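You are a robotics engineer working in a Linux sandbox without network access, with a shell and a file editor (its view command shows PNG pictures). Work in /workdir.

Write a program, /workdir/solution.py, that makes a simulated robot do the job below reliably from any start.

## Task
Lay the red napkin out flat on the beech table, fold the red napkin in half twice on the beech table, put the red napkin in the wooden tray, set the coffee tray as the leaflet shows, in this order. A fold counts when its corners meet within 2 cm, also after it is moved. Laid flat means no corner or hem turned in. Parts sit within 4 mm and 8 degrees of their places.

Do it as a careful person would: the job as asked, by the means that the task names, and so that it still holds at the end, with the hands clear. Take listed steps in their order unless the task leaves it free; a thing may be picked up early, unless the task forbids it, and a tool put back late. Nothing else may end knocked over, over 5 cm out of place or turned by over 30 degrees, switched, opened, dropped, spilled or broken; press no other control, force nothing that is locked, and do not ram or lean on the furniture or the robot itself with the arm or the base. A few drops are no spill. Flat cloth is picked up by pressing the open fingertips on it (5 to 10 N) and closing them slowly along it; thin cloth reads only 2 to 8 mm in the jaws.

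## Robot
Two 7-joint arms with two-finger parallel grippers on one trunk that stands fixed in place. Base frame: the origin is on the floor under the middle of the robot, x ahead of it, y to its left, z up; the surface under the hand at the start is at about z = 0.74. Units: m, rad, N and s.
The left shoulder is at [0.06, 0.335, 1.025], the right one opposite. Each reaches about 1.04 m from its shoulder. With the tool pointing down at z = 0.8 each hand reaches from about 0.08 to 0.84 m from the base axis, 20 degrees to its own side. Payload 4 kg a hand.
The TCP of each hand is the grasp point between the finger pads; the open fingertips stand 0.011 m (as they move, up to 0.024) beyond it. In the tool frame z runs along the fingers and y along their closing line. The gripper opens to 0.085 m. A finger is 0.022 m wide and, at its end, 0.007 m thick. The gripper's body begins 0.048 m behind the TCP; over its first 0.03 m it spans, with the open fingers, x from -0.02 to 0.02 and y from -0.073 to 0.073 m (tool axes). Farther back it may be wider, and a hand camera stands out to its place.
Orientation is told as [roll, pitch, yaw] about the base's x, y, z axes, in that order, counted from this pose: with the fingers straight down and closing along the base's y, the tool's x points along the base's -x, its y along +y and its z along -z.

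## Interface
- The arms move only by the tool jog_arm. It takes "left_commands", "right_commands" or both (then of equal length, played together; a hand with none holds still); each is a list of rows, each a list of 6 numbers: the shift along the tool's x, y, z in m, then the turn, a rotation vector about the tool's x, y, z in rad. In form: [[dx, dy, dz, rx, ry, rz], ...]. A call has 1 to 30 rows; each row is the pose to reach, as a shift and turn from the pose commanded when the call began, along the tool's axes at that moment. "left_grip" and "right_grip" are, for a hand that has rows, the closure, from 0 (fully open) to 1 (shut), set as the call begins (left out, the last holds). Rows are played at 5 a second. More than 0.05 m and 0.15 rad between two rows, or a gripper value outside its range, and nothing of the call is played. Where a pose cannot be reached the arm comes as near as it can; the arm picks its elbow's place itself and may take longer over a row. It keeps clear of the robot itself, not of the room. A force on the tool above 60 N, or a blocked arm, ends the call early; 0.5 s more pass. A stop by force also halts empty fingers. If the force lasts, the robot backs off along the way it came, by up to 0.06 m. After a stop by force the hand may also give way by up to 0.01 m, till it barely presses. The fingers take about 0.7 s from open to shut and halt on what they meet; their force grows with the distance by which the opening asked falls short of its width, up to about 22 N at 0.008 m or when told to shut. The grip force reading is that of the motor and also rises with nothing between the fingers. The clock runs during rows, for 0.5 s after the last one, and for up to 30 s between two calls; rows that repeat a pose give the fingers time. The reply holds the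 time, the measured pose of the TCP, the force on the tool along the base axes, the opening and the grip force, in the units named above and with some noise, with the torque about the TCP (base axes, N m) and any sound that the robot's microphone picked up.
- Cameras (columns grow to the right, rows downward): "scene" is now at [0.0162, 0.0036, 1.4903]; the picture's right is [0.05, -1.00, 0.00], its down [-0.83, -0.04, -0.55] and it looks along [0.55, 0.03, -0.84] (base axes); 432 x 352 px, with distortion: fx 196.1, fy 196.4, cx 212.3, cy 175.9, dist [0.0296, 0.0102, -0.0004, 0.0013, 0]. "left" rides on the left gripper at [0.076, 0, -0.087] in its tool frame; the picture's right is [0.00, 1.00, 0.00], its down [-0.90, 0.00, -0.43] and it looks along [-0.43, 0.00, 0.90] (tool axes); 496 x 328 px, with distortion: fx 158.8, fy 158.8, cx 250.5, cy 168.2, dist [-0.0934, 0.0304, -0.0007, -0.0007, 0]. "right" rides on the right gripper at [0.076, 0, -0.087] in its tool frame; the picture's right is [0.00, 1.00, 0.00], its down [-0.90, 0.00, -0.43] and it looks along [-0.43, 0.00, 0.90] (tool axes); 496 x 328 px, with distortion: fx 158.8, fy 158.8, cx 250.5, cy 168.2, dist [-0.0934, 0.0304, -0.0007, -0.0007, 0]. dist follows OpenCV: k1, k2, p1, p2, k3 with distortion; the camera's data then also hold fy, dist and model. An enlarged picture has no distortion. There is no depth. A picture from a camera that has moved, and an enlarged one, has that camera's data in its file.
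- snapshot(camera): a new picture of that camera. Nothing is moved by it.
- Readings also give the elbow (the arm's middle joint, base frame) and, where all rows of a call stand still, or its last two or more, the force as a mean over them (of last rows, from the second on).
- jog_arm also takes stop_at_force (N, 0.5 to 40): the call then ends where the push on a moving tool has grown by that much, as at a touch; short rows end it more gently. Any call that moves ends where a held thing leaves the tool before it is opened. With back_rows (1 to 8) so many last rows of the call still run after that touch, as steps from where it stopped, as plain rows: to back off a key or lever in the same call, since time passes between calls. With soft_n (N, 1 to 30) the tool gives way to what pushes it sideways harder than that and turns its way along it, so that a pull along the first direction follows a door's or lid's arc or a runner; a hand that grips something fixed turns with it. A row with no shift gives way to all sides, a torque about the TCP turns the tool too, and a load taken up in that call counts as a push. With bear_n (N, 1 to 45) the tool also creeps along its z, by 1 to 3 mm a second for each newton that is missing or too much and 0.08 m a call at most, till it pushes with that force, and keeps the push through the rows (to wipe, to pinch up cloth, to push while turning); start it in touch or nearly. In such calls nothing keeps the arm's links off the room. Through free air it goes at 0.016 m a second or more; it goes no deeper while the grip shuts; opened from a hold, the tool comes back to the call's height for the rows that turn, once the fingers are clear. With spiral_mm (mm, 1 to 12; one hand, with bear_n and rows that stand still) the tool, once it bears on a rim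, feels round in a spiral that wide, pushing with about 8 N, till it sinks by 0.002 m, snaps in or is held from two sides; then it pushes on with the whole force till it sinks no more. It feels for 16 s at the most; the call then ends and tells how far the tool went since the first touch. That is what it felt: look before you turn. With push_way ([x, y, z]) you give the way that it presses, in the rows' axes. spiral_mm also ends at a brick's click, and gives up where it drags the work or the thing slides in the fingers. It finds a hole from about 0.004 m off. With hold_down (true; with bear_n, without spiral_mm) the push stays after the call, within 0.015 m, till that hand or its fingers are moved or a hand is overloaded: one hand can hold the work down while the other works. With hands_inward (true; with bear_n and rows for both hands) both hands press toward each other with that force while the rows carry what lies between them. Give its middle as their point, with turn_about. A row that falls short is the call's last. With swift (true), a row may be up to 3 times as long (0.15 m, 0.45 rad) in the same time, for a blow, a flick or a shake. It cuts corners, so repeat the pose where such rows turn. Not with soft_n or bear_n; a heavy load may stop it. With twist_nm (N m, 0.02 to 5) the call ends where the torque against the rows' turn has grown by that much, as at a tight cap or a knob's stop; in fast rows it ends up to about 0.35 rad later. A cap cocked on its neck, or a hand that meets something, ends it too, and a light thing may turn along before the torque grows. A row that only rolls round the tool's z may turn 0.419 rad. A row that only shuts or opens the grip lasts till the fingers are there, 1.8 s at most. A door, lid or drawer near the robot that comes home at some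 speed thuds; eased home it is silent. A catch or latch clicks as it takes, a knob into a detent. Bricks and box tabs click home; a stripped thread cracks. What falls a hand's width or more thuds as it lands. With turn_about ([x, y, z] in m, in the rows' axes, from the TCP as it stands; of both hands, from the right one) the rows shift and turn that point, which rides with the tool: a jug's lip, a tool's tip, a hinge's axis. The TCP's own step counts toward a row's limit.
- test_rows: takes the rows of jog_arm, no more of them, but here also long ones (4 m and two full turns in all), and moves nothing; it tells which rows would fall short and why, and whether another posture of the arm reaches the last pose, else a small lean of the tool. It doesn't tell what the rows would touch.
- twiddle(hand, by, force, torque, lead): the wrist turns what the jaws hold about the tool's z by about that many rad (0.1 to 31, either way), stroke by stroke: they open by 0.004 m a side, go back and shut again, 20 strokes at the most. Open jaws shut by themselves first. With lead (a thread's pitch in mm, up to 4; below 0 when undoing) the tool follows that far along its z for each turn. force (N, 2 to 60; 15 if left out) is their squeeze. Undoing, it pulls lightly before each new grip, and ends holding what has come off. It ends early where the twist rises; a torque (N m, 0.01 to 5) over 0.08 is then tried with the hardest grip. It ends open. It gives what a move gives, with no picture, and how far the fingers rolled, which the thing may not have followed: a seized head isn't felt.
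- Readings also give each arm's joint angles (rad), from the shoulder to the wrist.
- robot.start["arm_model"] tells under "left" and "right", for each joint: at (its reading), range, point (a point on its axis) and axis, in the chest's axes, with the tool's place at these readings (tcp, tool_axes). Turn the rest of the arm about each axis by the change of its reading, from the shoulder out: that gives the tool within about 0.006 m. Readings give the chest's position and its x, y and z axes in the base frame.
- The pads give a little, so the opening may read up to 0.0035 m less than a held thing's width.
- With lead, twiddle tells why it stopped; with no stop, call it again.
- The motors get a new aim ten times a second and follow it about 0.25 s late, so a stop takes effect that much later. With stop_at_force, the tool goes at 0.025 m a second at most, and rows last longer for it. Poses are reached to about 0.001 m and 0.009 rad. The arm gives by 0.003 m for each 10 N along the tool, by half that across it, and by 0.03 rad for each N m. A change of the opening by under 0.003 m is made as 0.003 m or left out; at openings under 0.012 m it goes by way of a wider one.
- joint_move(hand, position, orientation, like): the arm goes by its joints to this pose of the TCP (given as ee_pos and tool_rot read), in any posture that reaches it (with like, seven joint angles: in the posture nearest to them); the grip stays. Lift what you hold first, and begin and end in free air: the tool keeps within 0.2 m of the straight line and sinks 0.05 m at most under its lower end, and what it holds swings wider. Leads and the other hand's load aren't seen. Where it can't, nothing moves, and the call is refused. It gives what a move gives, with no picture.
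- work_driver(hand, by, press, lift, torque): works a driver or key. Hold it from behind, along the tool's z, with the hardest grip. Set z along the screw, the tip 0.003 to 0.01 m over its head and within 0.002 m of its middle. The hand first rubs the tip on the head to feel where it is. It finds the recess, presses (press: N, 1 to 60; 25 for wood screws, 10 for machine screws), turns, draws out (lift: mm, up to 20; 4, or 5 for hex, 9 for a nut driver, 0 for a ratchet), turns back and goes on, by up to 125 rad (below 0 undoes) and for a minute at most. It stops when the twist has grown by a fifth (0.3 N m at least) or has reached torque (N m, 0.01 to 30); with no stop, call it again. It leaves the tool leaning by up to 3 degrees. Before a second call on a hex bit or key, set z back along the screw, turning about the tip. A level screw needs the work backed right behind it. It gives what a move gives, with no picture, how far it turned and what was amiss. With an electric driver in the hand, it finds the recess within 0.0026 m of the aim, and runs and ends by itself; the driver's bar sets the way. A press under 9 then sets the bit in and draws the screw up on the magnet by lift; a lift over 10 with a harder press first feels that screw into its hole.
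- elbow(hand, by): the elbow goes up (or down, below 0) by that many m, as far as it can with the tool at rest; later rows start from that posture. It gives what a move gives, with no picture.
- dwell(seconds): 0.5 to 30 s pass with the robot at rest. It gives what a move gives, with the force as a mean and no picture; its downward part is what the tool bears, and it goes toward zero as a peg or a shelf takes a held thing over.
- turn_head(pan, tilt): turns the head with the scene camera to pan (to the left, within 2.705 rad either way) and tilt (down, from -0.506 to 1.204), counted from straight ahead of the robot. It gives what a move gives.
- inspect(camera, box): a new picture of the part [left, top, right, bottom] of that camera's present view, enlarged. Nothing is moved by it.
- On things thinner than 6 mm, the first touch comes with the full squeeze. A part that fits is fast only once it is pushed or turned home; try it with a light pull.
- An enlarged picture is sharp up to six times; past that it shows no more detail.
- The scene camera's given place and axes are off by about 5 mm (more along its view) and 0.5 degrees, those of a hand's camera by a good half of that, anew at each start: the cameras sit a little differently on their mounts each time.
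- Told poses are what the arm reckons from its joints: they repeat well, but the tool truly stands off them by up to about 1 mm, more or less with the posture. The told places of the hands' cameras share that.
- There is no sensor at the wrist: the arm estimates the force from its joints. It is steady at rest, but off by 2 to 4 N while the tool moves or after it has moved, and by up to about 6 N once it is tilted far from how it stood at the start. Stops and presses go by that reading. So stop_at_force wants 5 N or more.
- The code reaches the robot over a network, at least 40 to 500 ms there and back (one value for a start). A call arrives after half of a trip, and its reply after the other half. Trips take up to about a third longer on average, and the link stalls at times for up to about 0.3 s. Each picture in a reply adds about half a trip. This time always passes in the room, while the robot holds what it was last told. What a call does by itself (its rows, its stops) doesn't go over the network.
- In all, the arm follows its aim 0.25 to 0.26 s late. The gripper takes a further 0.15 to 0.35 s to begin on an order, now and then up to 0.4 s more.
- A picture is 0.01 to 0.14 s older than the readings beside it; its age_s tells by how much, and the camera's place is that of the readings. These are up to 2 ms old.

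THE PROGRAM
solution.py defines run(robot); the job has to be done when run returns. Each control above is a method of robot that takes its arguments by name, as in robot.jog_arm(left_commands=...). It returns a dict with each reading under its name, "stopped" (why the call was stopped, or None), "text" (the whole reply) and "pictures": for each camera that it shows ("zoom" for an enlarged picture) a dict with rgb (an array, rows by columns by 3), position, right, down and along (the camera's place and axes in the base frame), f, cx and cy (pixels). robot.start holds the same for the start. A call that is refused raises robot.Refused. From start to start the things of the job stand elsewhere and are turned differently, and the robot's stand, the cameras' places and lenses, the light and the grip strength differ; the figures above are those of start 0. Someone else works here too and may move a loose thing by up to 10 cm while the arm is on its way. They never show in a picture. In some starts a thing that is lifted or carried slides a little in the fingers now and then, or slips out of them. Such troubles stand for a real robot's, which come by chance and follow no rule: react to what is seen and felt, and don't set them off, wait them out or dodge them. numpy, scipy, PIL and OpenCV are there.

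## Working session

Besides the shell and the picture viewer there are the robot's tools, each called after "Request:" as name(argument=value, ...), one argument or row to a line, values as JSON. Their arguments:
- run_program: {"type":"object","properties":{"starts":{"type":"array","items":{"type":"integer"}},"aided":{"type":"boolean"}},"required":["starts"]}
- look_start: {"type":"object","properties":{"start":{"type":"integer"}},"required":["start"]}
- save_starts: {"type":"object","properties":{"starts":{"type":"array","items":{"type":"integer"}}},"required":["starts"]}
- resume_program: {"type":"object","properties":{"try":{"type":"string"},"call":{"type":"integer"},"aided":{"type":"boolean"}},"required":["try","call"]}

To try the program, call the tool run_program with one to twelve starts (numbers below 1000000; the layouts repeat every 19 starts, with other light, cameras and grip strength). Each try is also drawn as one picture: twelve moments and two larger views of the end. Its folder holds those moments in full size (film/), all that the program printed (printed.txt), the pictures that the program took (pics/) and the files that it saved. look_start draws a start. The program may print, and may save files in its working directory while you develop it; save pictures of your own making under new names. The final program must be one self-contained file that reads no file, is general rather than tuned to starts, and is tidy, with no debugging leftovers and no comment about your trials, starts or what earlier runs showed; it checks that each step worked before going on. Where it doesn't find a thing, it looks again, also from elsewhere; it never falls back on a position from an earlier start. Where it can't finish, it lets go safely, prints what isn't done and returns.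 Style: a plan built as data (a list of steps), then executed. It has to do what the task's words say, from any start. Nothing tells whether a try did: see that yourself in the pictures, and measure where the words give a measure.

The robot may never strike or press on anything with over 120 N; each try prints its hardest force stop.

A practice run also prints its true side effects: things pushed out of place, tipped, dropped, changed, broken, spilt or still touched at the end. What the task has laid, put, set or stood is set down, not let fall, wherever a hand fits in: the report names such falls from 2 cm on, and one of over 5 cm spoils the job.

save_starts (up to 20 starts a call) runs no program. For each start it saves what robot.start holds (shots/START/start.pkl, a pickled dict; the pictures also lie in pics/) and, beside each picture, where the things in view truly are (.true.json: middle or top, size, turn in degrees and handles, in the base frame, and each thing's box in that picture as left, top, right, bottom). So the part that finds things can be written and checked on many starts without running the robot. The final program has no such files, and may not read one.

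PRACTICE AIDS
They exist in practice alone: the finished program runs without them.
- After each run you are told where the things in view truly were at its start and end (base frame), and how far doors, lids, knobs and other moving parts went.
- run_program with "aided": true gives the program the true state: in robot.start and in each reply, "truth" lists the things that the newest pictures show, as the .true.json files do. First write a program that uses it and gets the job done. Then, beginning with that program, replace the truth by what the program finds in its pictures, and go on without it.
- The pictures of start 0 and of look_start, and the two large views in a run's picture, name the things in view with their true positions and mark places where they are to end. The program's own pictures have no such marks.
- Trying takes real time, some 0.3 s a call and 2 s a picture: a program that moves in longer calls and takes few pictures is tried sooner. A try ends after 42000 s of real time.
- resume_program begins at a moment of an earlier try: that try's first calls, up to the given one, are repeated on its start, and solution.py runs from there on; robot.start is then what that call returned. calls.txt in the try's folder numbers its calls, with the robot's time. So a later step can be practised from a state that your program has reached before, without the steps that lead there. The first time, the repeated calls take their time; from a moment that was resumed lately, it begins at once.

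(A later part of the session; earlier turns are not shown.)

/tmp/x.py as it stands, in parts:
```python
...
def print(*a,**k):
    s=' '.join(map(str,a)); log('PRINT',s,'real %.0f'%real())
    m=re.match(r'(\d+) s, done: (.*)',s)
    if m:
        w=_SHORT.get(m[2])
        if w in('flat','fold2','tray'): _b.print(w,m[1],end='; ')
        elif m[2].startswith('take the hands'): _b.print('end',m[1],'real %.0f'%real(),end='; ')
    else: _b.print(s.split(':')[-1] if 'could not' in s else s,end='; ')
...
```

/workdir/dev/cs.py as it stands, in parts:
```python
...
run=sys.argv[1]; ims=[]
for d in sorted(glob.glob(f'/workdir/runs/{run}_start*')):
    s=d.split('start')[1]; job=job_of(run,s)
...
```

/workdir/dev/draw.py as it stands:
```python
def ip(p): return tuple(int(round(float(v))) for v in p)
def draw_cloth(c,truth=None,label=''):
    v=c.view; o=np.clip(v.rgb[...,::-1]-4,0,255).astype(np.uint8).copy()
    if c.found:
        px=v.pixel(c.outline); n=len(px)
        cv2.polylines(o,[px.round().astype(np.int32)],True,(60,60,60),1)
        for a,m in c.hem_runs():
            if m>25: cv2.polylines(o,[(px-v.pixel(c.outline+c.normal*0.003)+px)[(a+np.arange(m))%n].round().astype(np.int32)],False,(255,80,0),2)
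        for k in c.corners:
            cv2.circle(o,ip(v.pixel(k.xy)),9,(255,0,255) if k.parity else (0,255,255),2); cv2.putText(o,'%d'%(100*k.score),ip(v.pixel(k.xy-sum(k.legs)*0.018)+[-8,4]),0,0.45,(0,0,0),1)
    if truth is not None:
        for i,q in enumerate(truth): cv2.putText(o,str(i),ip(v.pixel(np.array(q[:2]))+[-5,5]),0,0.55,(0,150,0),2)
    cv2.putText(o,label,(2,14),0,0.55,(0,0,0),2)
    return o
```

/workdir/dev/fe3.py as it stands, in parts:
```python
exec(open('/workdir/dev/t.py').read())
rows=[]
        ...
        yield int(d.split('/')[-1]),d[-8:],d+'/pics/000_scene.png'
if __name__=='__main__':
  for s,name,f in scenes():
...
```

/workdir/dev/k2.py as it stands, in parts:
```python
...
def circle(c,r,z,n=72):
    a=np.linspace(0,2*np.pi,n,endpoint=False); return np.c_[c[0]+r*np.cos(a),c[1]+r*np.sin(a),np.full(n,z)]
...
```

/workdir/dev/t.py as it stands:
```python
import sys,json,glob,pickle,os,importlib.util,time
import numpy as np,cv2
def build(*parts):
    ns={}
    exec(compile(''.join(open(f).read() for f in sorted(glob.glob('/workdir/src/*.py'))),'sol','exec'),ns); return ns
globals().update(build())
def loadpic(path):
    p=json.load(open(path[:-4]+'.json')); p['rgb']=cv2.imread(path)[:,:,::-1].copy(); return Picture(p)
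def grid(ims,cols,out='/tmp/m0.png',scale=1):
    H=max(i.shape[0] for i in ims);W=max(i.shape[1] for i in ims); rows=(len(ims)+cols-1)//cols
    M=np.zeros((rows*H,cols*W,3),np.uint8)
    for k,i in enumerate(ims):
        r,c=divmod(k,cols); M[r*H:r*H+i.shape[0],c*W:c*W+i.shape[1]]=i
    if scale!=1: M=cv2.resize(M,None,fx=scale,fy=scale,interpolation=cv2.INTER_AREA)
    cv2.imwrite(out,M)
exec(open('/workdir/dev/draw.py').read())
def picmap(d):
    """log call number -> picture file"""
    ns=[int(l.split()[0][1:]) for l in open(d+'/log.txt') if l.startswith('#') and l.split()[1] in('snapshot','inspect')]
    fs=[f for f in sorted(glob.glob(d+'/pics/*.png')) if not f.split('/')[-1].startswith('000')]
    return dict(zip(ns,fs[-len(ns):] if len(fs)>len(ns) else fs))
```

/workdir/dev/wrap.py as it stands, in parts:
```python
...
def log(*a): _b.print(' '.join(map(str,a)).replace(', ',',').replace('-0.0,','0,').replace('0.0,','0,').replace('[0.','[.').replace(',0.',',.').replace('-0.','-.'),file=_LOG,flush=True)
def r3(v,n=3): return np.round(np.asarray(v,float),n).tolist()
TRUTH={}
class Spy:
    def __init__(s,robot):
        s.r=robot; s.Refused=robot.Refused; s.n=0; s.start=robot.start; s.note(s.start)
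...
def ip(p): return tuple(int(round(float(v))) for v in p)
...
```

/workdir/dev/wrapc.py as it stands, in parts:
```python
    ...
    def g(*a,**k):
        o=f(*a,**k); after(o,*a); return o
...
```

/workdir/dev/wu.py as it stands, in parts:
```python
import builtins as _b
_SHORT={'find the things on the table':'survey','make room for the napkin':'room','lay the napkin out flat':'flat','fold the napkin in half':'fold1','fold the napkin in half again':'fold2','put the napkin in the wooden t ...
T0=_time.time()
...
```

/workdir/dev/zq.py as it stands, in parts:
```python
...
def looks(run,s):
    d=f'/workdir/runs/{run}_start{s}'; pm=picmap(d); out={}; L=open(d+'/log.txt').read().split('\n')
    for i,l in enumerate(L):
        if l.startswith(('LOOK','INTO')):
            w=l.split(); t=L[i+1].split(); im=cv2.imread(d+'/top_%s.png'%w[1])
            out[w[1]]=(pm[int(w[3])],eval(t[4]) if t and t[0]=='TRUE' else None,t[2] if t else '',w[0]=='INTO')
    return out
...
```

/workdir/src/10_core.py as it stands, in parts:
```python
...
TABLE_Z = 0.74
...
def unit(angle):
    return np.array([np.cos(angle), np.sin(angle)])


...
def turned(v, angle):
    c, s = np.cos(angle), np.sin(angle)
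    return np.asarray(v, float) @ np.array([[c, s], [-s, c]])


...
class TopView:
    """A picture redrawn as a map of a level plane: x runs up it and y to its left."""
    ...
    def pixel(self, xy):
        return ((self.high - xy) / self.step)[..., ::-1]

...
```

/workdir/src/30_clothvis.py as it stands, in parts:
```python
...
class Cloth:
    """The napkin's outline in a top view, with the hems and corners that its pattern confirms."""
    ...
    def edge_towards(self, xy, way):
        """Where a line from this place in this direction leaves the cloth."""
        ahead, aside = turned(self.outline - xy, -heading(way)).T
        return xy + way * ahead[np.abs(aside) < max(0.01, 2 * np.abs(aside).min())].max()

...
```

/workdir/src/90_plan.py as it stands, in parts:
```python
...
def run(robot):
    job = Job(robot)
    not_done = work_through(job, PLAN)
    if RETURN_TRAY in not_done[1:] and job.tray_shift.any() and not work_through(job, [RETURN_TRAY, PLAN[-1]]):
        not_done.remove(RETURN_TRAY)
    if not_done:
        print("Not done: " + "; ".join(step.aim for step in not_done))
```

```bash
cd /workdir; cat > dev/f2tab.py <<'EOF'
import re,sys,glob
for d in sorted(glob.glob('runs/%s_start*'%sys.argv[1])):
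    L=open(d+'/log.txt').read().split('\n')
    for i,l in enumerate(L):
        if l.startswith('HEM'):
            j=i
            while not L[j].startswith('TAKE'): j-=1
            seg=L[j:i]; gaps=[]; 
            for x in seg:
                m=re.search(r'jog_ (\d+) (\{.*?\}).* R \[(.*?)\] \[(.*?)\] F\[(.*?)\] gap ([\d.]+)',x)
                if m: gaps.append((m[1],m[3],m[5],float(m[6])*1000))
            near=[x for x in seg if x.startswith('NEAR')]
            sh=[x.split()[1] for x in seg if x.startswith('SHORT')]
            k=i
            while not L[k].startswith('LOOK'): k+=1
            e=k
            while not L[e].startswith('PRINT'): e+=1
            sp=[x.split()[1] for x in L[k:e] if x.startswith('SPREAD')]
            print(d[-3:],L[k].split()[1],'OK ' if 'done' in L[e] else 'bad',sp,near[0][19:],'z',gaps[2][1].split(',')[2],gaps[5][1].split(',')[2],'gaps',' '.join('%.1f'%g[3] for g in gaps[5:]),'F',gaps[6][2],'short',sh,re.search(r'sides (\S+)',L[k])[1])
EOF
python3 dev/f2tab.py 042; echo; python3 dev/f2tab.py 040
```

```text
200 11 bad []  [-2.0,1.0]} z .761 .767 gaps 6.7 3.6 3.6 F 1.0,0,-1.0 short ['-5.4', '-4.3'] [.149,.147,.146,.14]
200 36 bad []  [-1.0,1.0]} z .761 .766 gaps 3.1 3.1 F 0,1.0,-.0 short ['-4.2'] [.148,.143,.149,.153]
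200 47 bad []  [-1.0,1.0]} z .761 .766 gaps 3.1 3.1 3.1 3.1 F 0,0,-2.0 short ['24.3', '3.6'] [.149,.169,.142,.156]
201 12 OK  ['7.5']  [-1.0,1.0]} z .76 .765 gaps 6.0 2.7 2.7 F -2.0,0,-2.0 short ['2.2', '-3.0'] [.146,.151,.149,.148]
202 50 bad []  [-1.0,1.0]} z .76 .765 gaps 3.2 2.8 2.8 2.8 F 0,2.0,-3.0 short ['-6.9', '-5.3'] [.182,.153,.148,.152]
202 62 OK  ['12.4']  [-3.0,.0]} z .76 .765 gaps 2.8 2.8 F 0,0,-3.0 short ['0.7'] [.16,.155,.152,.146]
203 08 bad []  [-1.0,-1.0]} z .761 .766 gaps 2.3 2.3 2.3 F -1.0,0,-2.0 short ['14.1', '-3.3'] [.153,.165,.149,.165]
203 28 bad ['17.3']  [-2.0,-3.0]} z .761 .765 gaps 2.3 2.3 2.3 F 1.0,-1.0,-.0 short ['14.0', '-3.2'] [.148,.15,.154,.156]
203 37 bad []  [-1.0,-3.0]} z .761 .765 gaps 3.6 3.6 3.6 3.6 F 1.0,-2.0,.0 short ['26.3', '7.2'] [.152,.172,.154,.162]
203 52 OK  ['13.8']  [-2.0,-3.0]} z .761 .766 gaps 6.4 2.9 F 1.0,-2.0,.0 short ['-4.1'] [.148,.149,.154,.153]
204 19 bad []  [-2.0,-3.0]} z .76 .765 gaps 3.7 3.0 3.0 F -1.0,2.0,.0 short ['20.4', '-1.5'] [.152,.166,.147,.167]
204 30 bad []  [-1.0,-4.0]} z .761 .766 gaps 1.9 2.2 2.2 F 0,1.0,1.0 short ['15.1', '-2.1'] [.152,.159,.15,.164]
204 52 bad []  [-3.0,-4.0]} z .761 .765 gaps 3.3 3.0 3.0 3.0 F -1.0,2.0,1.0 short ['24.3', '2.4'] [.152,.175,.147,.158]
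205 08 OK  ['15.5']  [-4.0,-1.0]} z .76 .765 gaps 4.0 3.2 F -2.0,0,-1.0 short ['-4.7'] [.156,.152,.156,.152]
206 08 bad ['18.1']  [-3.0,-3.0]} z .761 .765 gaps 3.2 3.2 3.2 3.2 F -2.0,-1.0,1.0 short ['-5.7', '-5.1'] [.152,.158,.153,.146]
206 20 bad []  [-2.0,-2.0]} z .76 .765 gaps 3.2 3.2 3.2 F -1.0,1.0,-1.0 short ['18.2', '-1.8'] [.153,.164,.155,.151]
206 29 bad []  [-3.0,-3.0]} z .76 .765 gaps 2.8 2.3 2.3 F 1.0,0,2.0 short ['19.3', '-2.0'] [.156,.154,.143,.16]
206 39 bad ['31.9']  [-2.0,-2.0]} z .761 .765 gaps 3.2 3.2 3.2 F 0,1.0,.0 short ['-5.9', '-4.7'] [.154,.16,.142,.159]
206 50 OK  ['12.0']  [-1.0,-2.0]} z .761 .765 gaps 7.6 3.9 3.9 F 0,-3.0,3.0 short ['-5.8', '-4.9'] [.15,.153,.155,.147]
207 08 bad []  [1.0,1.0]} z .76 .765 gaps 2.9 2.4 2.4 F 3.0,-1.0,-.0 short ['22.7', '-.0'] [.158,.164,.146,.162]
207 20 bad []  [1.0,1.0]} z .76 .765 gaps 7.2 2.4 2.4 F 1.0,0,-1.0 short ['1.3', '-1.6'] [.15,.156,.15,.153]
207 32 bad []  [0,1.0]} z .76 .765 gaps 2.9 2.4 2.4 2.4 F 1.0,-1.0,-.0 short ['26.0', '4.0'] [.151,.163,.141,.171]
207 44 OK  ['13.2']  [0,.0]} z .76 .765 gaps 6.5 3.2 3.2 F 0,1.0,1.0 short ['3.3', '-2.2'] [.145,.148,.152,.15]
207 69 bad []  [1.0,1.0]} z .76 .765 gaps 4.3 2.9 F 2.0,0,-2.0 short ['-1.9'] [.149,.153,.145,.147]
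208 12 bad ['17.1']  [-1.0,-2.0]} z .761 .765 gaps 4.4 3.6 F -1.0,-1.0,.0 short ['-2.9'] [.151,.159,.149,.145]
208 28 OK  ['9.1']  [-1.0,-2.0]} z .761 .766 gaps 4.0 3.6 3.6 F -4.0,-1.0,-.0 short ['-5.1', '-4.5'] [.155,.15,.148,.15]
209 16 OK  ['9.6']  [-2.0,3.0]} z .76 .767 gaps 4.8 2.9 F 2.0,2.0,-2.0 short ['-.2'] [.144,.144,.149,.151]
210 14 OK  ['14.1']  [0,1.0]} z .76 .764 gaps 3.2 3.2 F 0,2.0,-3.0 short ['-1.4'] [.151,.157,.146,.149]
211 25 OK  ['8.6']  [-3.0,.0]} z .761 .766 gaps 8.5 4.1 F 0,0,1.0 short ['-3.0'] [.146,.151,.146,.147]

t20 19 OK  ['16.0']  [-2.0,-4.0]} z .76 .765 gaps 2.7 2.4 2.4 2.4 F -1.0,0,-1.0 short ['-3.8', '-.8'] [.148,.149,.147,.147]
t24 08 bad []  [-6.0,-3.0]} z .761 .765 gaps 6.0 2.9 2.9 2.9 F 1.0,2.0,-2.0 short ['-5.6', '-.5'] [.151,.15,.147,.146]
t24 18 OK  ['7.0']  [-7.0,-3.0]} z .761 .765 gaps 4.0 3.6 3.6 3.6 F 1.0,2.0,-2.0 short ['-1.1', '-.8'] [.149,.148,.149,.147]
t27 09 OK  ['15.6']  [6.0,-14.0]} z .76 .765 gaps 2.6 2.6 F -1.0,-5.0,1.0 short ['2.9'] [.153,.143,.143,.145]
t29 14 OK  ['12.6']  [3.0,-3.0]} z .761 .766 gaps 3.3 2.6 F 1.0,1.0,.0 short ['0.4'] [.149,.152,.148,.144]
t35 11 bad []  [-1.0,-3.0]} z .761 .766 gaps 7.0 2.2 2.2 F -1.0,0,3.0 short ['16.2', '3.9'] [.154,.172,.154,.127]
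t38 12 bad []  [-10,-7.0]} z .761 .766 gaps 6.4 2.0 2.0 F 0,1.0,-1.0 short ['10.8', '5.1'] [.179,.224,.142,.144]
t41 08 OK  ['10.7']  [3.0,6.0]} z .76 .765 gaps 4.4 3.6 F 1.0,0,1.0 short ['2.0'] [.156,.152,.148,.144]
t45 09 OK  ['9.7']  [0,4.0]} z .762 .765 gaps 7.1 3.2 3.2 F -2.0,4.0,-.0 short ['21.7', '5.2'] [.153,.151,.144,.149]
```

```bash
cd /workdir; sed -i "s/t\[2\] if t else ''/t[2] if len(t)>2 else ''/" dev/zq.py; python3 dev/zq.py 042 6 300 200:11 200:36 200:47 202:50 203:08 203:37 204:19 204:30 204:52 206:08 206:20 206:29 206:39 207:08 207:20 207:32 207:69 208:12 201:12 202:62 203:52 209:16 210:14 211:25
```

```text
(no output)
```

View /tmp/m0.png

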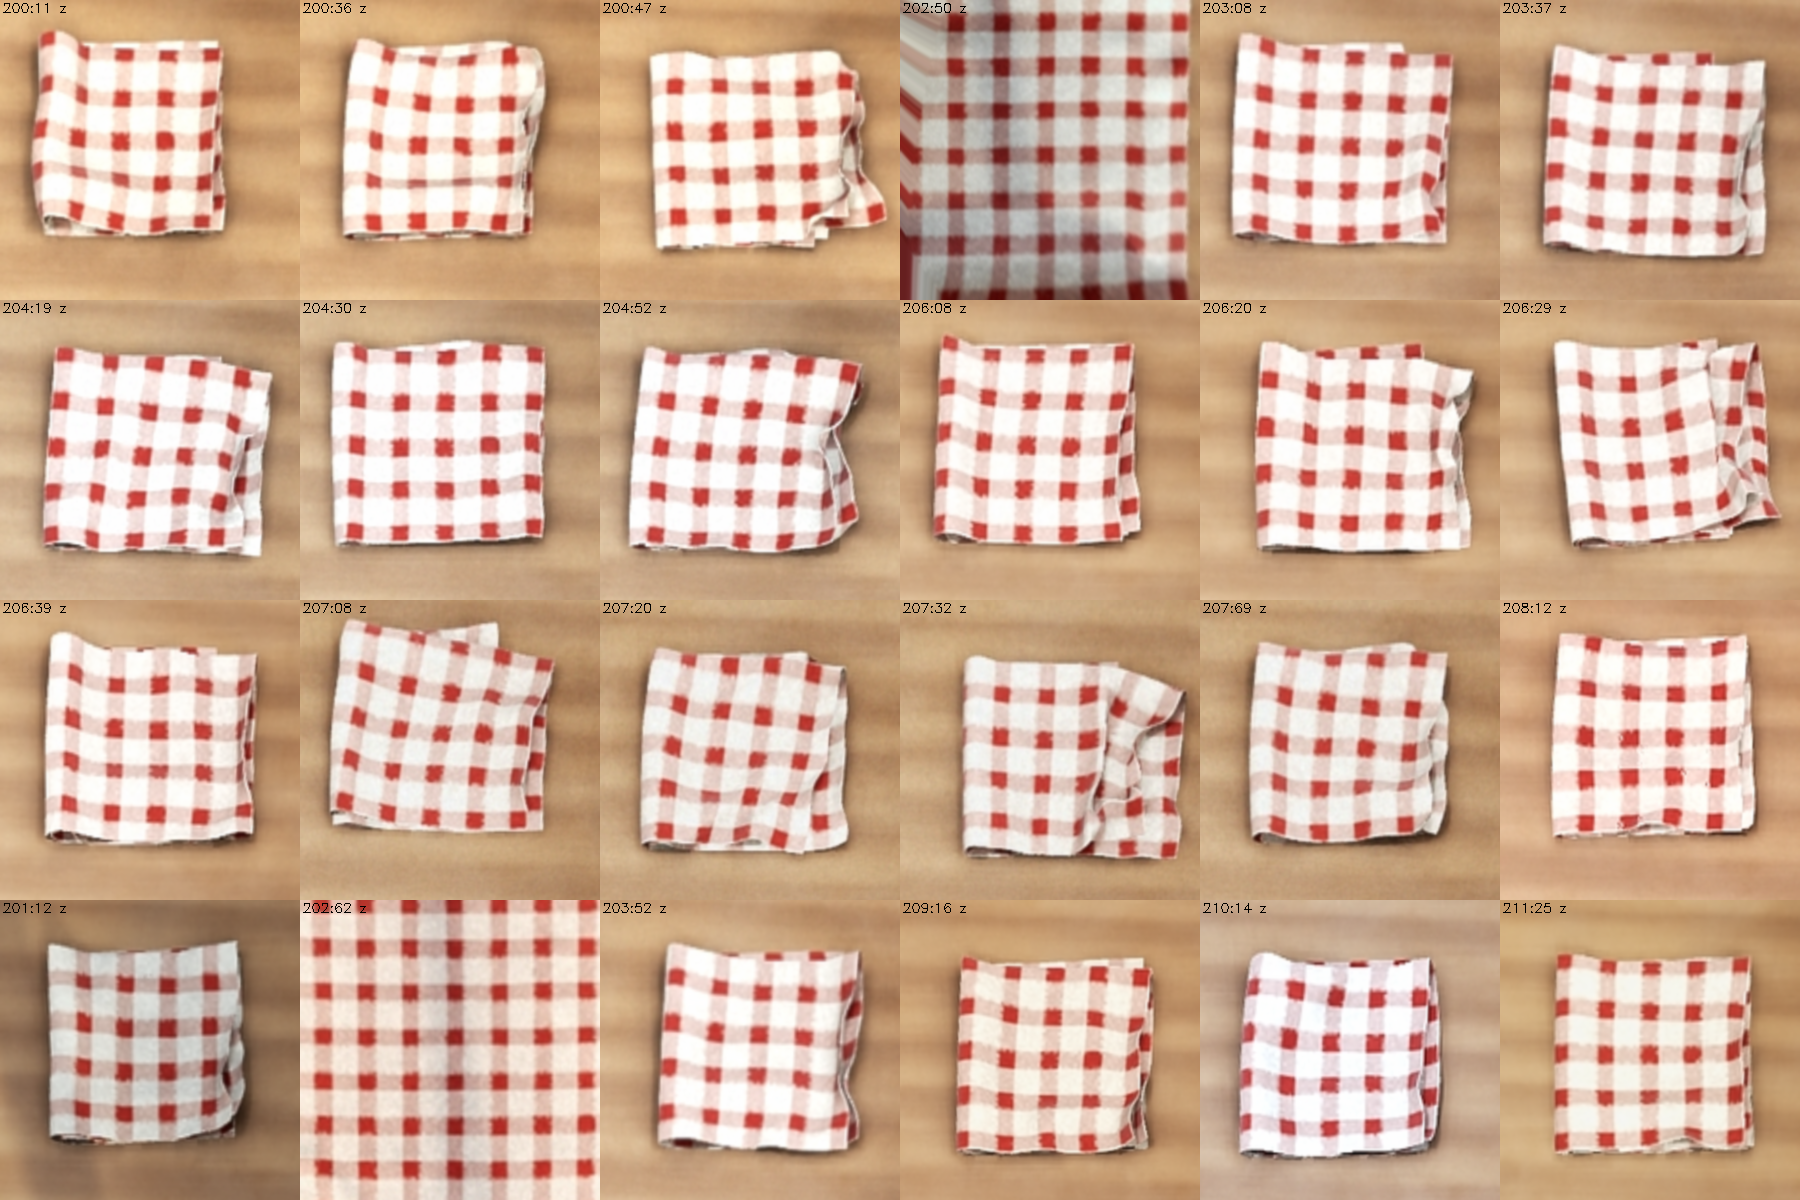

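```bash
cd /workdir; head -c 600 runs/042_start205/calls.txt; echo; cat src/30_clothvis.py
```

```text
1 1.1 s turn_head
2 3.0 s jog_arm
3 3.1 s snapshot
4 3.4 s snapshot
5 3.6 s snapshot
6 5.9 s jog_arm
7 6.0 s snapshot
8 8.5 s jog_arm
9 8.6 s snapshot
10 10.7 s jog_arm
11 12.5 s jog_arm
12 14.2 s jog_arm
13 17.5 s jog_arm
14 19.7 s jog_arm
15 20.7 s jog_arm
16 22.9 s jog_arm
17 23.0 s snapshot
18 25.2 s jog_arm
19 25.3 s inspect
20 29.3 s jog_arm
21 29.4 s snapshot
22 29.6 s snapshot
23 31.1 s jog_arm
24 33.1 s jog_arm
25 36.5 s jog_arm
26 41.5 s jog_arm
27 43.6 s jog_arm
28 48.2 s jog_arm
29 49.2 s jog_arm
30 51.3 s jog_arm
31 52.3 s jog_arm
32 55.4 s jog_arm
33 55.5 s inspect
34 58.3 s jog_


# ---------------------------------------------------------------- seeing the napkin

NAPKIN = 0.295
CHECK_PERIOD = 0.03425
STRIPE_WIDTH = 0.0145
FIRST_STRIPE = (0.006, 0.020)   # from a hem to the middle of its first red stripe: two hems of each kind


def stripes(distance, first):
    off = np.abs(wrap(distance - first, CHECK_PERIOD))
    return np.clip((STRIPE_WIDTH / 2 - off) / 0.004 + 0.5, 0, 1)


def gingham(across, along):
    """Redness of the check pattern where these two stripe profiles cross."""
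    return (0.17 * np.add.outer(across, along) + 0.34 * np.outer(across, along)).astype(np.float32)


def cloth_tones(view):
    """The redness that shows the checks, and the tint that tells wood from cloth."""
    return (1 - np.exp(-view.red)).astype(np.float32), np.clip(view.yellow - 0.2 * view.red, -0.4, 0.8).astype(np.float32)


class Corner:
    """A true corner of the napkin, lying open on the table."""

    def __init__(self, xy, legs, kinds, score, index):
        self.xy, self.legs, self.score, self.index = xy, legs, score, index
        self.parity = sum(kinds) % 2    # neighbouring corners differ in this


class Cloth:
    """The napkin's outline in a top view, with the hems and corners that its pattern confirms."""

    def __init__(self, view, allowed, tint_play=np.inf):
        self.view = view
        self.usable = usable = view.seen & allowed
        self.redness, tint = cloth_tones(view)
        wood = (tint > np.percentile(tint[usable], 90) - 0.13) & usable
        wood_tint, wood_red = np.median(tint[wood]), np.median(view.red[wood])
        bright = view.rgb[..., 0] > 0.3 * np.median(view.rgb[..., 0][wood])
        checks = (view.red > wood_red + 0.4) & (tint < wood_tint - 0.1) & bright & usable
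        whites = ndimage.maximum_filter(checks, 25) & (view.red < wood_red) & bright
        white_tint, pink_tint = np.percentile(tint[whites], (25, 75)) if whites.any() else (-1.0, -1.0)
        limit = min(wood_tint - np.clip(0.55 * (wood_tint - white_tint), 0.05, 0.125), pink_tint + tint_play)
        mask = (tint < limit) & (view.red > min(wood_red - 0.55, -0.1)) & bright & usable
        mask = ndimage.binary_opening(mask | checks, np.ones((3, 3)))
        labels, count = ndimage.label(mask)
        votes = np.bincount(labels[checks], minlength=count + 1)
        votes[0] = 0
        self.found = votes.max() * view.step ** 2 > 4e-5
        if not self.found:
            return
        self.mask = ndimage.binary_fill_holes(labels == votes.argmax())
        self.area = self.mask.sum() * view.step ** 2
        self.middle = view.xy[self.mask].mean(axis=0)
        self._trace_outline()
        self.hem = self._hem_scores() > 0.72
        self.corners = self._find_corners()

    def _trace_outline(self):
        """Outline points 1 mm apart, counterclockwise, with their inward normals."""
        contours = cv2.findContours(self.mask.astype(np.uint8), cv2.RETR_EXTERNAL, cv2.CHAIN_APPROX_NONE)[0]
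        points = self.view.place(max(contours, key=len)[:, 0])
        points = ndimage.gaussian_filter1d(points, 1.0, axis=0, mode="wrap")
        if cv2.contourArea(points.astype(np.float32), True) < 0:
            points = points[::-1]
        points = np.vstack([points, points[:1]])
        run = np.concatenate([[0], np.cumsum(length(np.diff(points, axis=0)))])
        even = np.arange(0, run[-1], 0.001)
        self.outline = np.stack([np.interp(even, run, points[:, k]) for k in (0, 1)], axis=1)
        tangent = ndimage.gaussian_filter1d(self.outline, 6, axis=0, order=1, mode="wrap")
        self.normal = turned(tangent / length(tangent)[:, None], np.pi / 2)
        self.cut = self.view.at(ndimage.binary_erosion(self.usable, iterations=3), self.outline) < 0.5

    def _hem_scores(self):
        """For each outline point, how well the pattern beside it fits a hem rather than a fold."""
        depth, along = np.arange(2, 31) * 0.001, np.arange(-18, 19) * 0.001
        strip = self.view.at(self.redness, self.outline[:, None] + self.normal[:, None] * depth[:, None])
        strip = np.pad(strip, ((18, 18), (0, 0)), mode="wrap")
        scores = [cv2.matchTemplate(strip, gingham(stripes(along, phase), stripes(depth, first)),
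                                    cv2.TM_CCOEFF_NORMED)[:, 0]
                  for first in FIRST_STRIPE for phase in np.arange(16) * CHECK_PERIOD / 16]
        return np.where(self.cut, 0, np.max(scores, axis=0))

    def _find_corners(self):
        outline, count = self.outline, len(self.outline)
        ahead, behind = np.roll(outline, -15, axis=0) - outline, np.roll(outline, 15, axis=0) - outline
        angle = (np.arctan2(behind[:, 1], behind[:, 0]) - np.arctan2(ahead[:, 1], ahead[:, 0])) % (2 * np.pi)
        sharpest = (angle == ndimage.minimum_filter1d(angle, 21, mode="wrap")) & (angle < 2.2) & ~self.cut
        depth = np.arange(2, 36) * 0.001
        corners = []
        for index in np.flatnonzero(sharpest):
            legs = []
            for sense in (1, -1):
                points = outline[(index + sense * np.arange(4, 28)) % count]
                axis = np.linalg.svd(points - points.mean(axis=0), full_matrices=False)[2][0]
                legs.append((points.mean(axis=0), axis * np.sign(axis @ (points[-1] - points[0]))))
            (a, u), (b, v) = legs
            if abs(u @ v) > 0.55:
                continue
            xy = a + u * np.linalg.solve(np.column_stack([u, -v]), b - a)[0]
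            if length(xy - outline[index]) > 0.006:
                continue
            patch = self.view.at(self.redness, xy + depth[:, None, None] * u + depth[None, :, None] * v)
            score, kinds = max(
                (correlation(patch, gingham(stripes(depth, FIRST_STRIPE[i]), stripes(depth, FIRST_STRIPE[j]))), (i, j))
                for i in (0, 1) for j in (0, 1))
            if score > 0.72:
                corners.append(Corner(xy, (u, v), kinds, score, index))
        return corners

    def hem_runs(self):
        """Stretches of the outline that are one hem, as (first index, number of points)."""
        count = len(self.outline)
        hem = ndimage.minimum_filter1d(ndimage.maximum_filter1d(self.hem, 25, mode="wrap"), 25, mode="wrap")
        for corner in self.corners:
            hem[(corner.index + np.arange(-30, 31)) % count] = True
        bend = np.sum(np.roll(self.normal, 9, axis=0) * np.roll(self.normal, -9, axis=0), axis=1)
        for corner in self.corners:
            bend[(corner.index + np.arange(-22, 23)) % count] = 1
        hem &= bend > 0.8
        hem[[corner.index for corner in self.corners]] = False
        starts = np.flatnonzero(hem & ~np.roll(hem, 1))
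        return [(int(first), int(np.argmin(np.roll(hem, -first)))) for first in starts]

    def weave_at(self, xy):
        """The heading of the checks about these places, to within a quarter turn."""
        down, right = np.gradient(cv2.GaussianBlur(self.redness, (0, 0), 1.5))
        slope = down + 1j * right
        votes = slope ** 4 / (np.abs(slope) ** 2 + 1e-9) * ndimage.binary_erosion(self.mask, iterations=4)
        real, imaginary = (self.view.at(cv2.GaussianBlur(part, (0, 0), 12), xy) for part in (votes.real, votes.imag))
        return np.arctan2(imaginary, real) / 4

    def quadrangle(self):
        """The outline's four outermost points: far left, near left, near right and far right."""
        yaw = wrap(np.radians(cv2.minAreaRect((1000 * self.outline).astype(np.float32))[2]), np.pi / 2)
        return self.outline[np.argmax(self.outline @ unit(yaw + np.pi / 4 + np.pi / 2 * np.arange(4)), axis=0)]

    def frame(self):
        """Where the lines through the outline's four sides meet: the corners, as they would be if none were turned in."""
        ends = np.roll(self.quadrangle(), -1, axis=0)
        lines = []
        for first, last in zip(self.quadrangle(), ends):
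            along, aside = turned(self.outline - first, -heading(last - first)).T
            on_side = (np.abs(along / length(last - first) - 0.5) < 0.42) & (np.abs(aside) < 0.04)
            if on_side.sum() < 10:
                return self.quadrangle()
            vx, vy, x, y = cv2.fitLine((1000 * self.outline[on_side]).astype(np.float32), cv2.DIST_L1, 0, 0.01, 0.01).ravel()
            lines.append((-vy, vx, (vx * y - vy * x) / 1000))
        pairs = np.stack([lines, np.roll(lines, 1, axis=0)], axis=1).astype(float)
        return np.array([np.linalg.lstsq(pair[:, :2], pair[:, 2], rcond=None)[0] for pair in pairs])

    def sides(self):
        """The lengths of the frame's left, near, right and far sides."""
        corners = self.frame()
        return length(np.roll(corners, -1, axis=0) - corners)

    def bulge(self):
        """How far the outline strays from the frame."""
        polygon = (1000 * self.frame()).astype(np.float32)
        return max(abs(cv2.pointPolygonTest(polygon, point, True)) for point in (1000 * self.outline[::4]).tolist()) / 1000

    def blunted(self):
        """By how much the outline falls short of each corner of the frame."""
        corners = self.frame()
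        outward = corners - corners.mean(axis=0)
        outward /= length(outward)[:, None]
        return np.sum(corners * outward, axis=1) - (self.outline @ outward.T).max(axis=0)

    def edge_towards(self, xy, way):
        """Where a line from this place in this direction leaves the cloth."""
        ahead, aside = turned(self.outline - xy, -heading(way)).T
        return xy + way * ahead[np.abs(aside) < max(0.01, 2 * np.abs(aside).min())].max()

    def shift_to(self, view, xy):
        """How far the part about this place lies elsewhere in another top view, and how alike the two are."""
        patch = xy - np.moveaxis(np.mgrid[-40:41, -40:41], 0, -1) * view.step
        level = self.view.at(ndimage.binary_erosion(self.usable, iterations=6), patch).round()
        likeness = sum(weight * cv2.matchTemplate(theirs, self.view.at(ours, patch), cv2.TM_CCOEFF_NORMED, mask=level)
                       for weight, ours, theirs in zip((0.3, 0.7), cloth_tones(self.view), cloth_tones(view)))
        likeness = np.nan_to_num(likeness, posinf=0.0, neginf=0.0)
        shifts = view.xy[40:-40, 40:-40] - xy
        best = np.unravel_index(np.argmax(likeness - 2 * (length(shifts) > CHECK_PERIOD / 2)), likeness.shape)
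        return shifts[best], float(likeness[best])

    def first_stripe(self, edge, inward, depth):
        """How far in from this point the red stripes begin, to within a period, going by the checks at this depth."""
        steps = np.linspace(-CHECK_PERIOD, CHECK_PERIOD, 64, endpoint=False)
        patch = edge + (depth + steps)[:, None, None] * inward + 0.5 * steps[:, None] * turned(inward, np.pi / 2)
        wave = self.view.at(self.redness, patch).mean(axis=1) @ np.exp(2j * np.pi * (depth + steps) / CHECK_PERIOD)
        return float(np.angle(wave)) * CHECK_PERIOD / (2 * np.pi)

    def frame_corner(self, number):
        """This corner of the frame, and the directions of its two sides."""
        corner, after, _, before = np.roll(self.frame(), -number, axis=0)
        return corner, np.array([direction(after - corner), direction(before - corner)])

    def corner_stripes(self, number):
        """How far from this corner of the frame the red stripes begin, along each of its two sides."""
        corner, legs = self.frame_corner(number)
        return np.array([self.first_stripe(corner + 0.04 * across, along, 0.04) for along, across in (legs, legs[::-1])])

    def evenness(self, number):
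        """How well the checks near this corner of the frame fit those of one smooth layer."""
        (corner, legs), depth = self.frame_corner(number), np.arange(20, 72) * 0.001
        patch = self.view.at(self.redness, corner + depth[:, None, None] * legs[0] + depth[None, :, None] * legs[1])
        return correlation(patch, gingham(*(stripes(depth, first) for first in self.corner_stripes(number))))
```

```bash
cd /workdir; cat > dev/pg.py <<'EOF'
exec(open('/workdir/dev/t.py').read())
import re
def picmap(d):
    ns=[int(l.split()[0][1:]) for l in open(d+'/log.txt') if l.startswith('#') and l.split()[1] in('snapshot','inspect')]
    fs=[f for f in sorted(glob.glob(d+'/pics/*.png'),key=lambda f:int(f.split('/')[-1].split('_')[0])) if not f.split('/')[-1].startswith('000')]
    return dict(zip(ns,fs))
def events(run):
    for d in sorted(glob.glob(f'/workdir/runs/{run}_start*')):
        L=open(d+'/log.txt').read().split('\n'); pm=picmap(d)
        for i,l in enumerate(L):
            if l.startswith('HEM'):
                j=i
                while not L[j].startswith('TAKE'): j-=1
                ins=[int(x.split()[0][1:]) for x in L[j:i] if x.startswith('#') and x.split()[1]=='inspect']
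                sh=[float(x.split()[1]) for x in L[j:i] if x.startswith('SHORT')]
                k=i
                while not L[k].startswith('LOOK'): k+=1
                b=j
                while not L[b].startswith('LOOK'): b-=1
                h=[np.array(eval(x)) for x in l.split()[1:3]]
                yaw=float(re.search(r'\],(-?\d+),',L[j])[1])
                yield dict(name=d.split('start')[-1]+':'+L[k].split()[1],pics=[pm[n] for n in ins],short=sh,hem0=h[0],hem=h[1],yaw=np.radians(yaw),after=pm[int(L[k].split()[3])],before=pm[int(L[b].split()[3])])
if __name__=='__main__':
    ims=[]
    for e in events(sys.argv[1]):
        way=unit(e['yaw']+np.pi/2); way*=-np.sign(way[1]); hem=e['hem']; low,high=hem-(0.11,0.05),hem+(0.11,0.18)
        v=TopView(loadpic(e['pics'][0]),low,high,z=TABLE_Z+0.002); c=Cloth(v,v.xy[...,0]>0); fw=turned(way,np.pi/2)
        cr=[-(c.edge_towards(hem-0.147*way+a*fw,-way)-hem)@way for a in(-0.05,-0.025,0,0.025,0.05)]
        print(e['name'],e['short'],(1000*np.array(cr)).round(0))
        o=np.clip(v.rgb[...,::-1]-4,0,255).astype(np.uint8).copy(); cv2.circle(o,ip(v.pixel(hem)),2,(255,0,0),-1)
        cv2.putText(o,'%s %.0f %.0f'%(e['name'],e['short'][0],1000*np.median(cr)),(2,12),0,0.45,(0,0,0),1); ims.append(o)
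    grid(ims,8)
EOF
python3 dev/pg.py 042
```

```text
200:11 [-5.4, -4.3] [135. 136. 136. 136. 138.]
200:36 [-4.2] [140. 141. 140. 139. 137.]
200:47 [24.3, 3.6] [133. 134. 133. 133. 130.]
201:12 [2.2, -3.0] [147. 147. 152. 153. 148.]
202:50 [-6.9, -5.3] [140. 142. 139. 139. 138.]
202:62 [0.7] [142. 142. 141. 142. 143.]
203:08 [14.1, -3.3] [133. 134. 133. 133. 133.]
203:28 [14.0, -3.2] [143. 144. 142. 142. 141.]
203:37 [26.3, 7.2] [139. 139. 137. 136. 135.]
203:52 [-4.1] [141. 142. 141. 140. 138.]
204:19 [20.4, -1.5] [134. 134. 133. 133. 132.]
204:30 [15.1, -2.1] [134. 135. 133. 133. 133.]
204:52 [24.3, 2.4] [141. 141. 138. 137. 135.]
205:08 [-4.7] [141. 140. 140. 141. 140.]
206:08 [-5.7, -5.1] [143. 142. 141. 140. 138.]
206:20 [18.2, -1.8] [133. 134. 132. 133. 132.]
206:29 [19.3, -2.0] [132. 133. 133. 134. 134.]
206:39 [-5.9, -4.7] [142. 143. 141. 140. 138.]
206:50 [-5.8, -4.9] [145. 145. 144. 143. 142.]
207:08 [22.7, -0.0] [141. 140. 138. 136. 134.]
207:20 [1.3, -1.6] [146. 146. 145. 145. 140.]
207:32 [26.0, 4.0] [136. 135. 134. 134. 131.]
207:44 [3.3, -2.2] [147. 147. 147. 147. 147.]
207:69 [-1.9] [144. 144. 143. 142. 138.]
208:12 [-2.9] [149. 150. 148. 147. 143.]
208:28 [-5.1, -4.5] [145. 148. 146. 148. 147.]
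209:16 [-0.2] [141. 141. 139. 138. 138.]
210:14 [-1.4] [148. 147. 154. 156. 142.]
211:25 [-3.0] [148. 148. 147. 147. 146.]
```

View /tmp/m0.png

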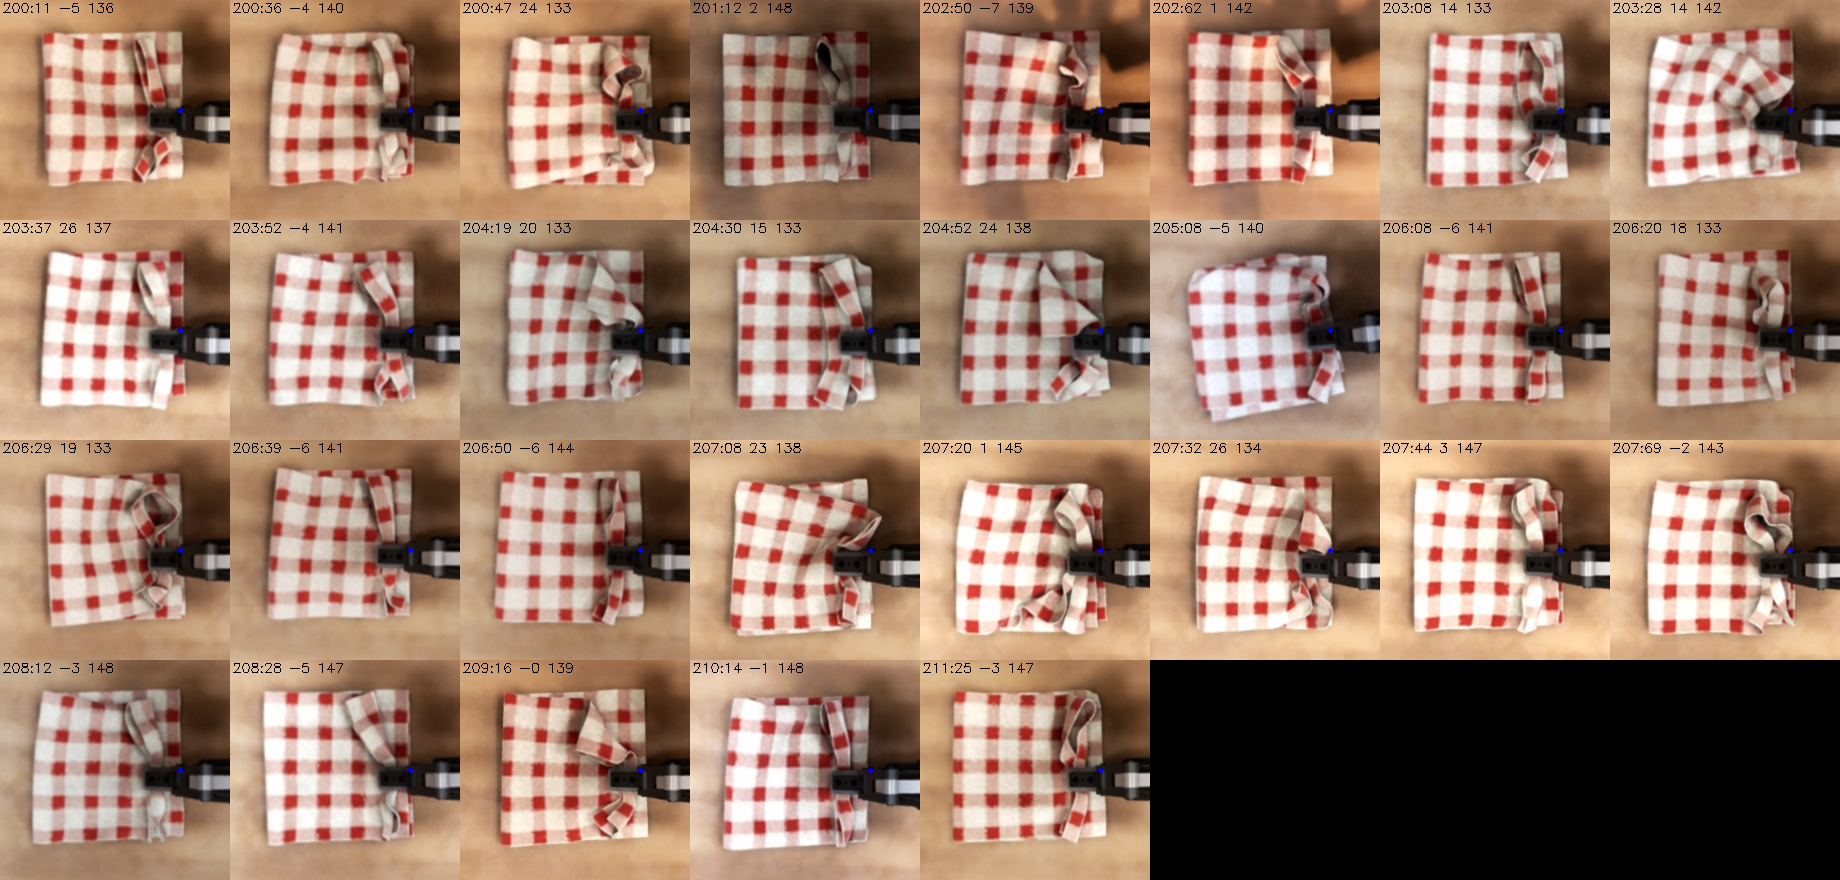

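```bash
cd /workdir; cat > dev/tr.py <<'EOF'
exec(open('/workdir/dev/pg.py').read().split("if __name__")[0])
TR={201:[[0.332,0.34,0.758],[0.333,0.329,0.754],[0.335,0.331,0.76],[0.343,0.325,0.767]]}
ims=[];ims2=[]
for d in sorted(glob.glob(f'/workdir/runs/{sys.argv[1]}_start*')):
    L=open(d+'/log.txt').read().split('\n'); pm=picmap(d)
    for i,l in enumerate(L):
        if l.startswith('PRINT') and 'put the napkin' in l and 'Not done' not in l:
            j=i
            while not(L[j].startswith('#') and L[j].split()[1]=='inspect'): j-=1
            k=j
            while not L[k].startswith('LOOK'): k-=1
            print(d[-3:],[x for x in L[j:i] if x.startswith(('SHORT','SPREAD'))])
            for n,z,out in((int(L[k].split()[3]),0.742,ims),(int(L[j].split()[0][1:]),0.747,ims2)):
                P=loadpic(pm[n]); c=P.position[:2]+P.axes[2,:2]*(z-P.position[2])/P.axes[2,2]; v=TopView(P,c-0.4,c+0.4,0.002,z)
                m=(v.red>0.85)&(v.yellow<0.3)&v.seen; m=ndimage.binary_opening(m,np.ones((2,2))); lb,_=ndimage.label(ndimage.binary_dilation(m,iterations=8))
                c=v.xy[m&(lb==np.argmax(np.bincount(lb[m])))].mean(0); v=TopView(P,c-0.13,c+0.13,0.26/360,z)
                o=np.clip(v.rgb[...,::-1]-4,0,255).astype(np.uint8).copy(); cv2.putText(o,d[-3:],(2,12),0,0.45,(0,0,0),1); out.append(o)
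o=[]
for a in range(0,len(ims),5):
    pad=[0*ims[0]]*(5-len(ims[a:a+5])); o+=ims[a:a+5]+pad+ims2[a:a+5]+pad
grid(o,5)
EOF
python3 dev/tr.py 042
```

```text
201 ['SHORT [3.2,15.4]', 'SPREAD 16.4 even [.82,.87,.9,.84]']
202 ['SHORT [2.6,12.8]', 'SPREAD 17.3 even [.93,.89,.97,.95]']
203 ['SHORT [.2,4.5]', 'SPREAD 16.2 even [.92,.96,.97,.93]']
205 ['SHORT [2.0,16.6]', 'SPREAD 16.8 even [.66,.82,.72,.74]']
206 ['SHORT [6.8,6.3]', 'SPREAD 9.3 even [.97,.95,.96,.97]']
207 ['SHORT [8.0,13.6]', 'SPREAD 17.6 even [.94,.95,.93,.89]']
208 ['SHORT [5.6,4.3]', 'SPREAD 9.8 even [.96,.92,.98,.95]']
209 ['SHORT [1.7,8.1]', 'SPREAD 9.5 even [.93,.8,.93,.95]']
210 ['SHORT [6.3,11.4]', 'SPREAD 13.4 even [.89,.95,.93,.89]']
211 ['SHORT [7.8,9.7]', 'SPREAD 12.4 even [.88,.94,.94,.95]']
```

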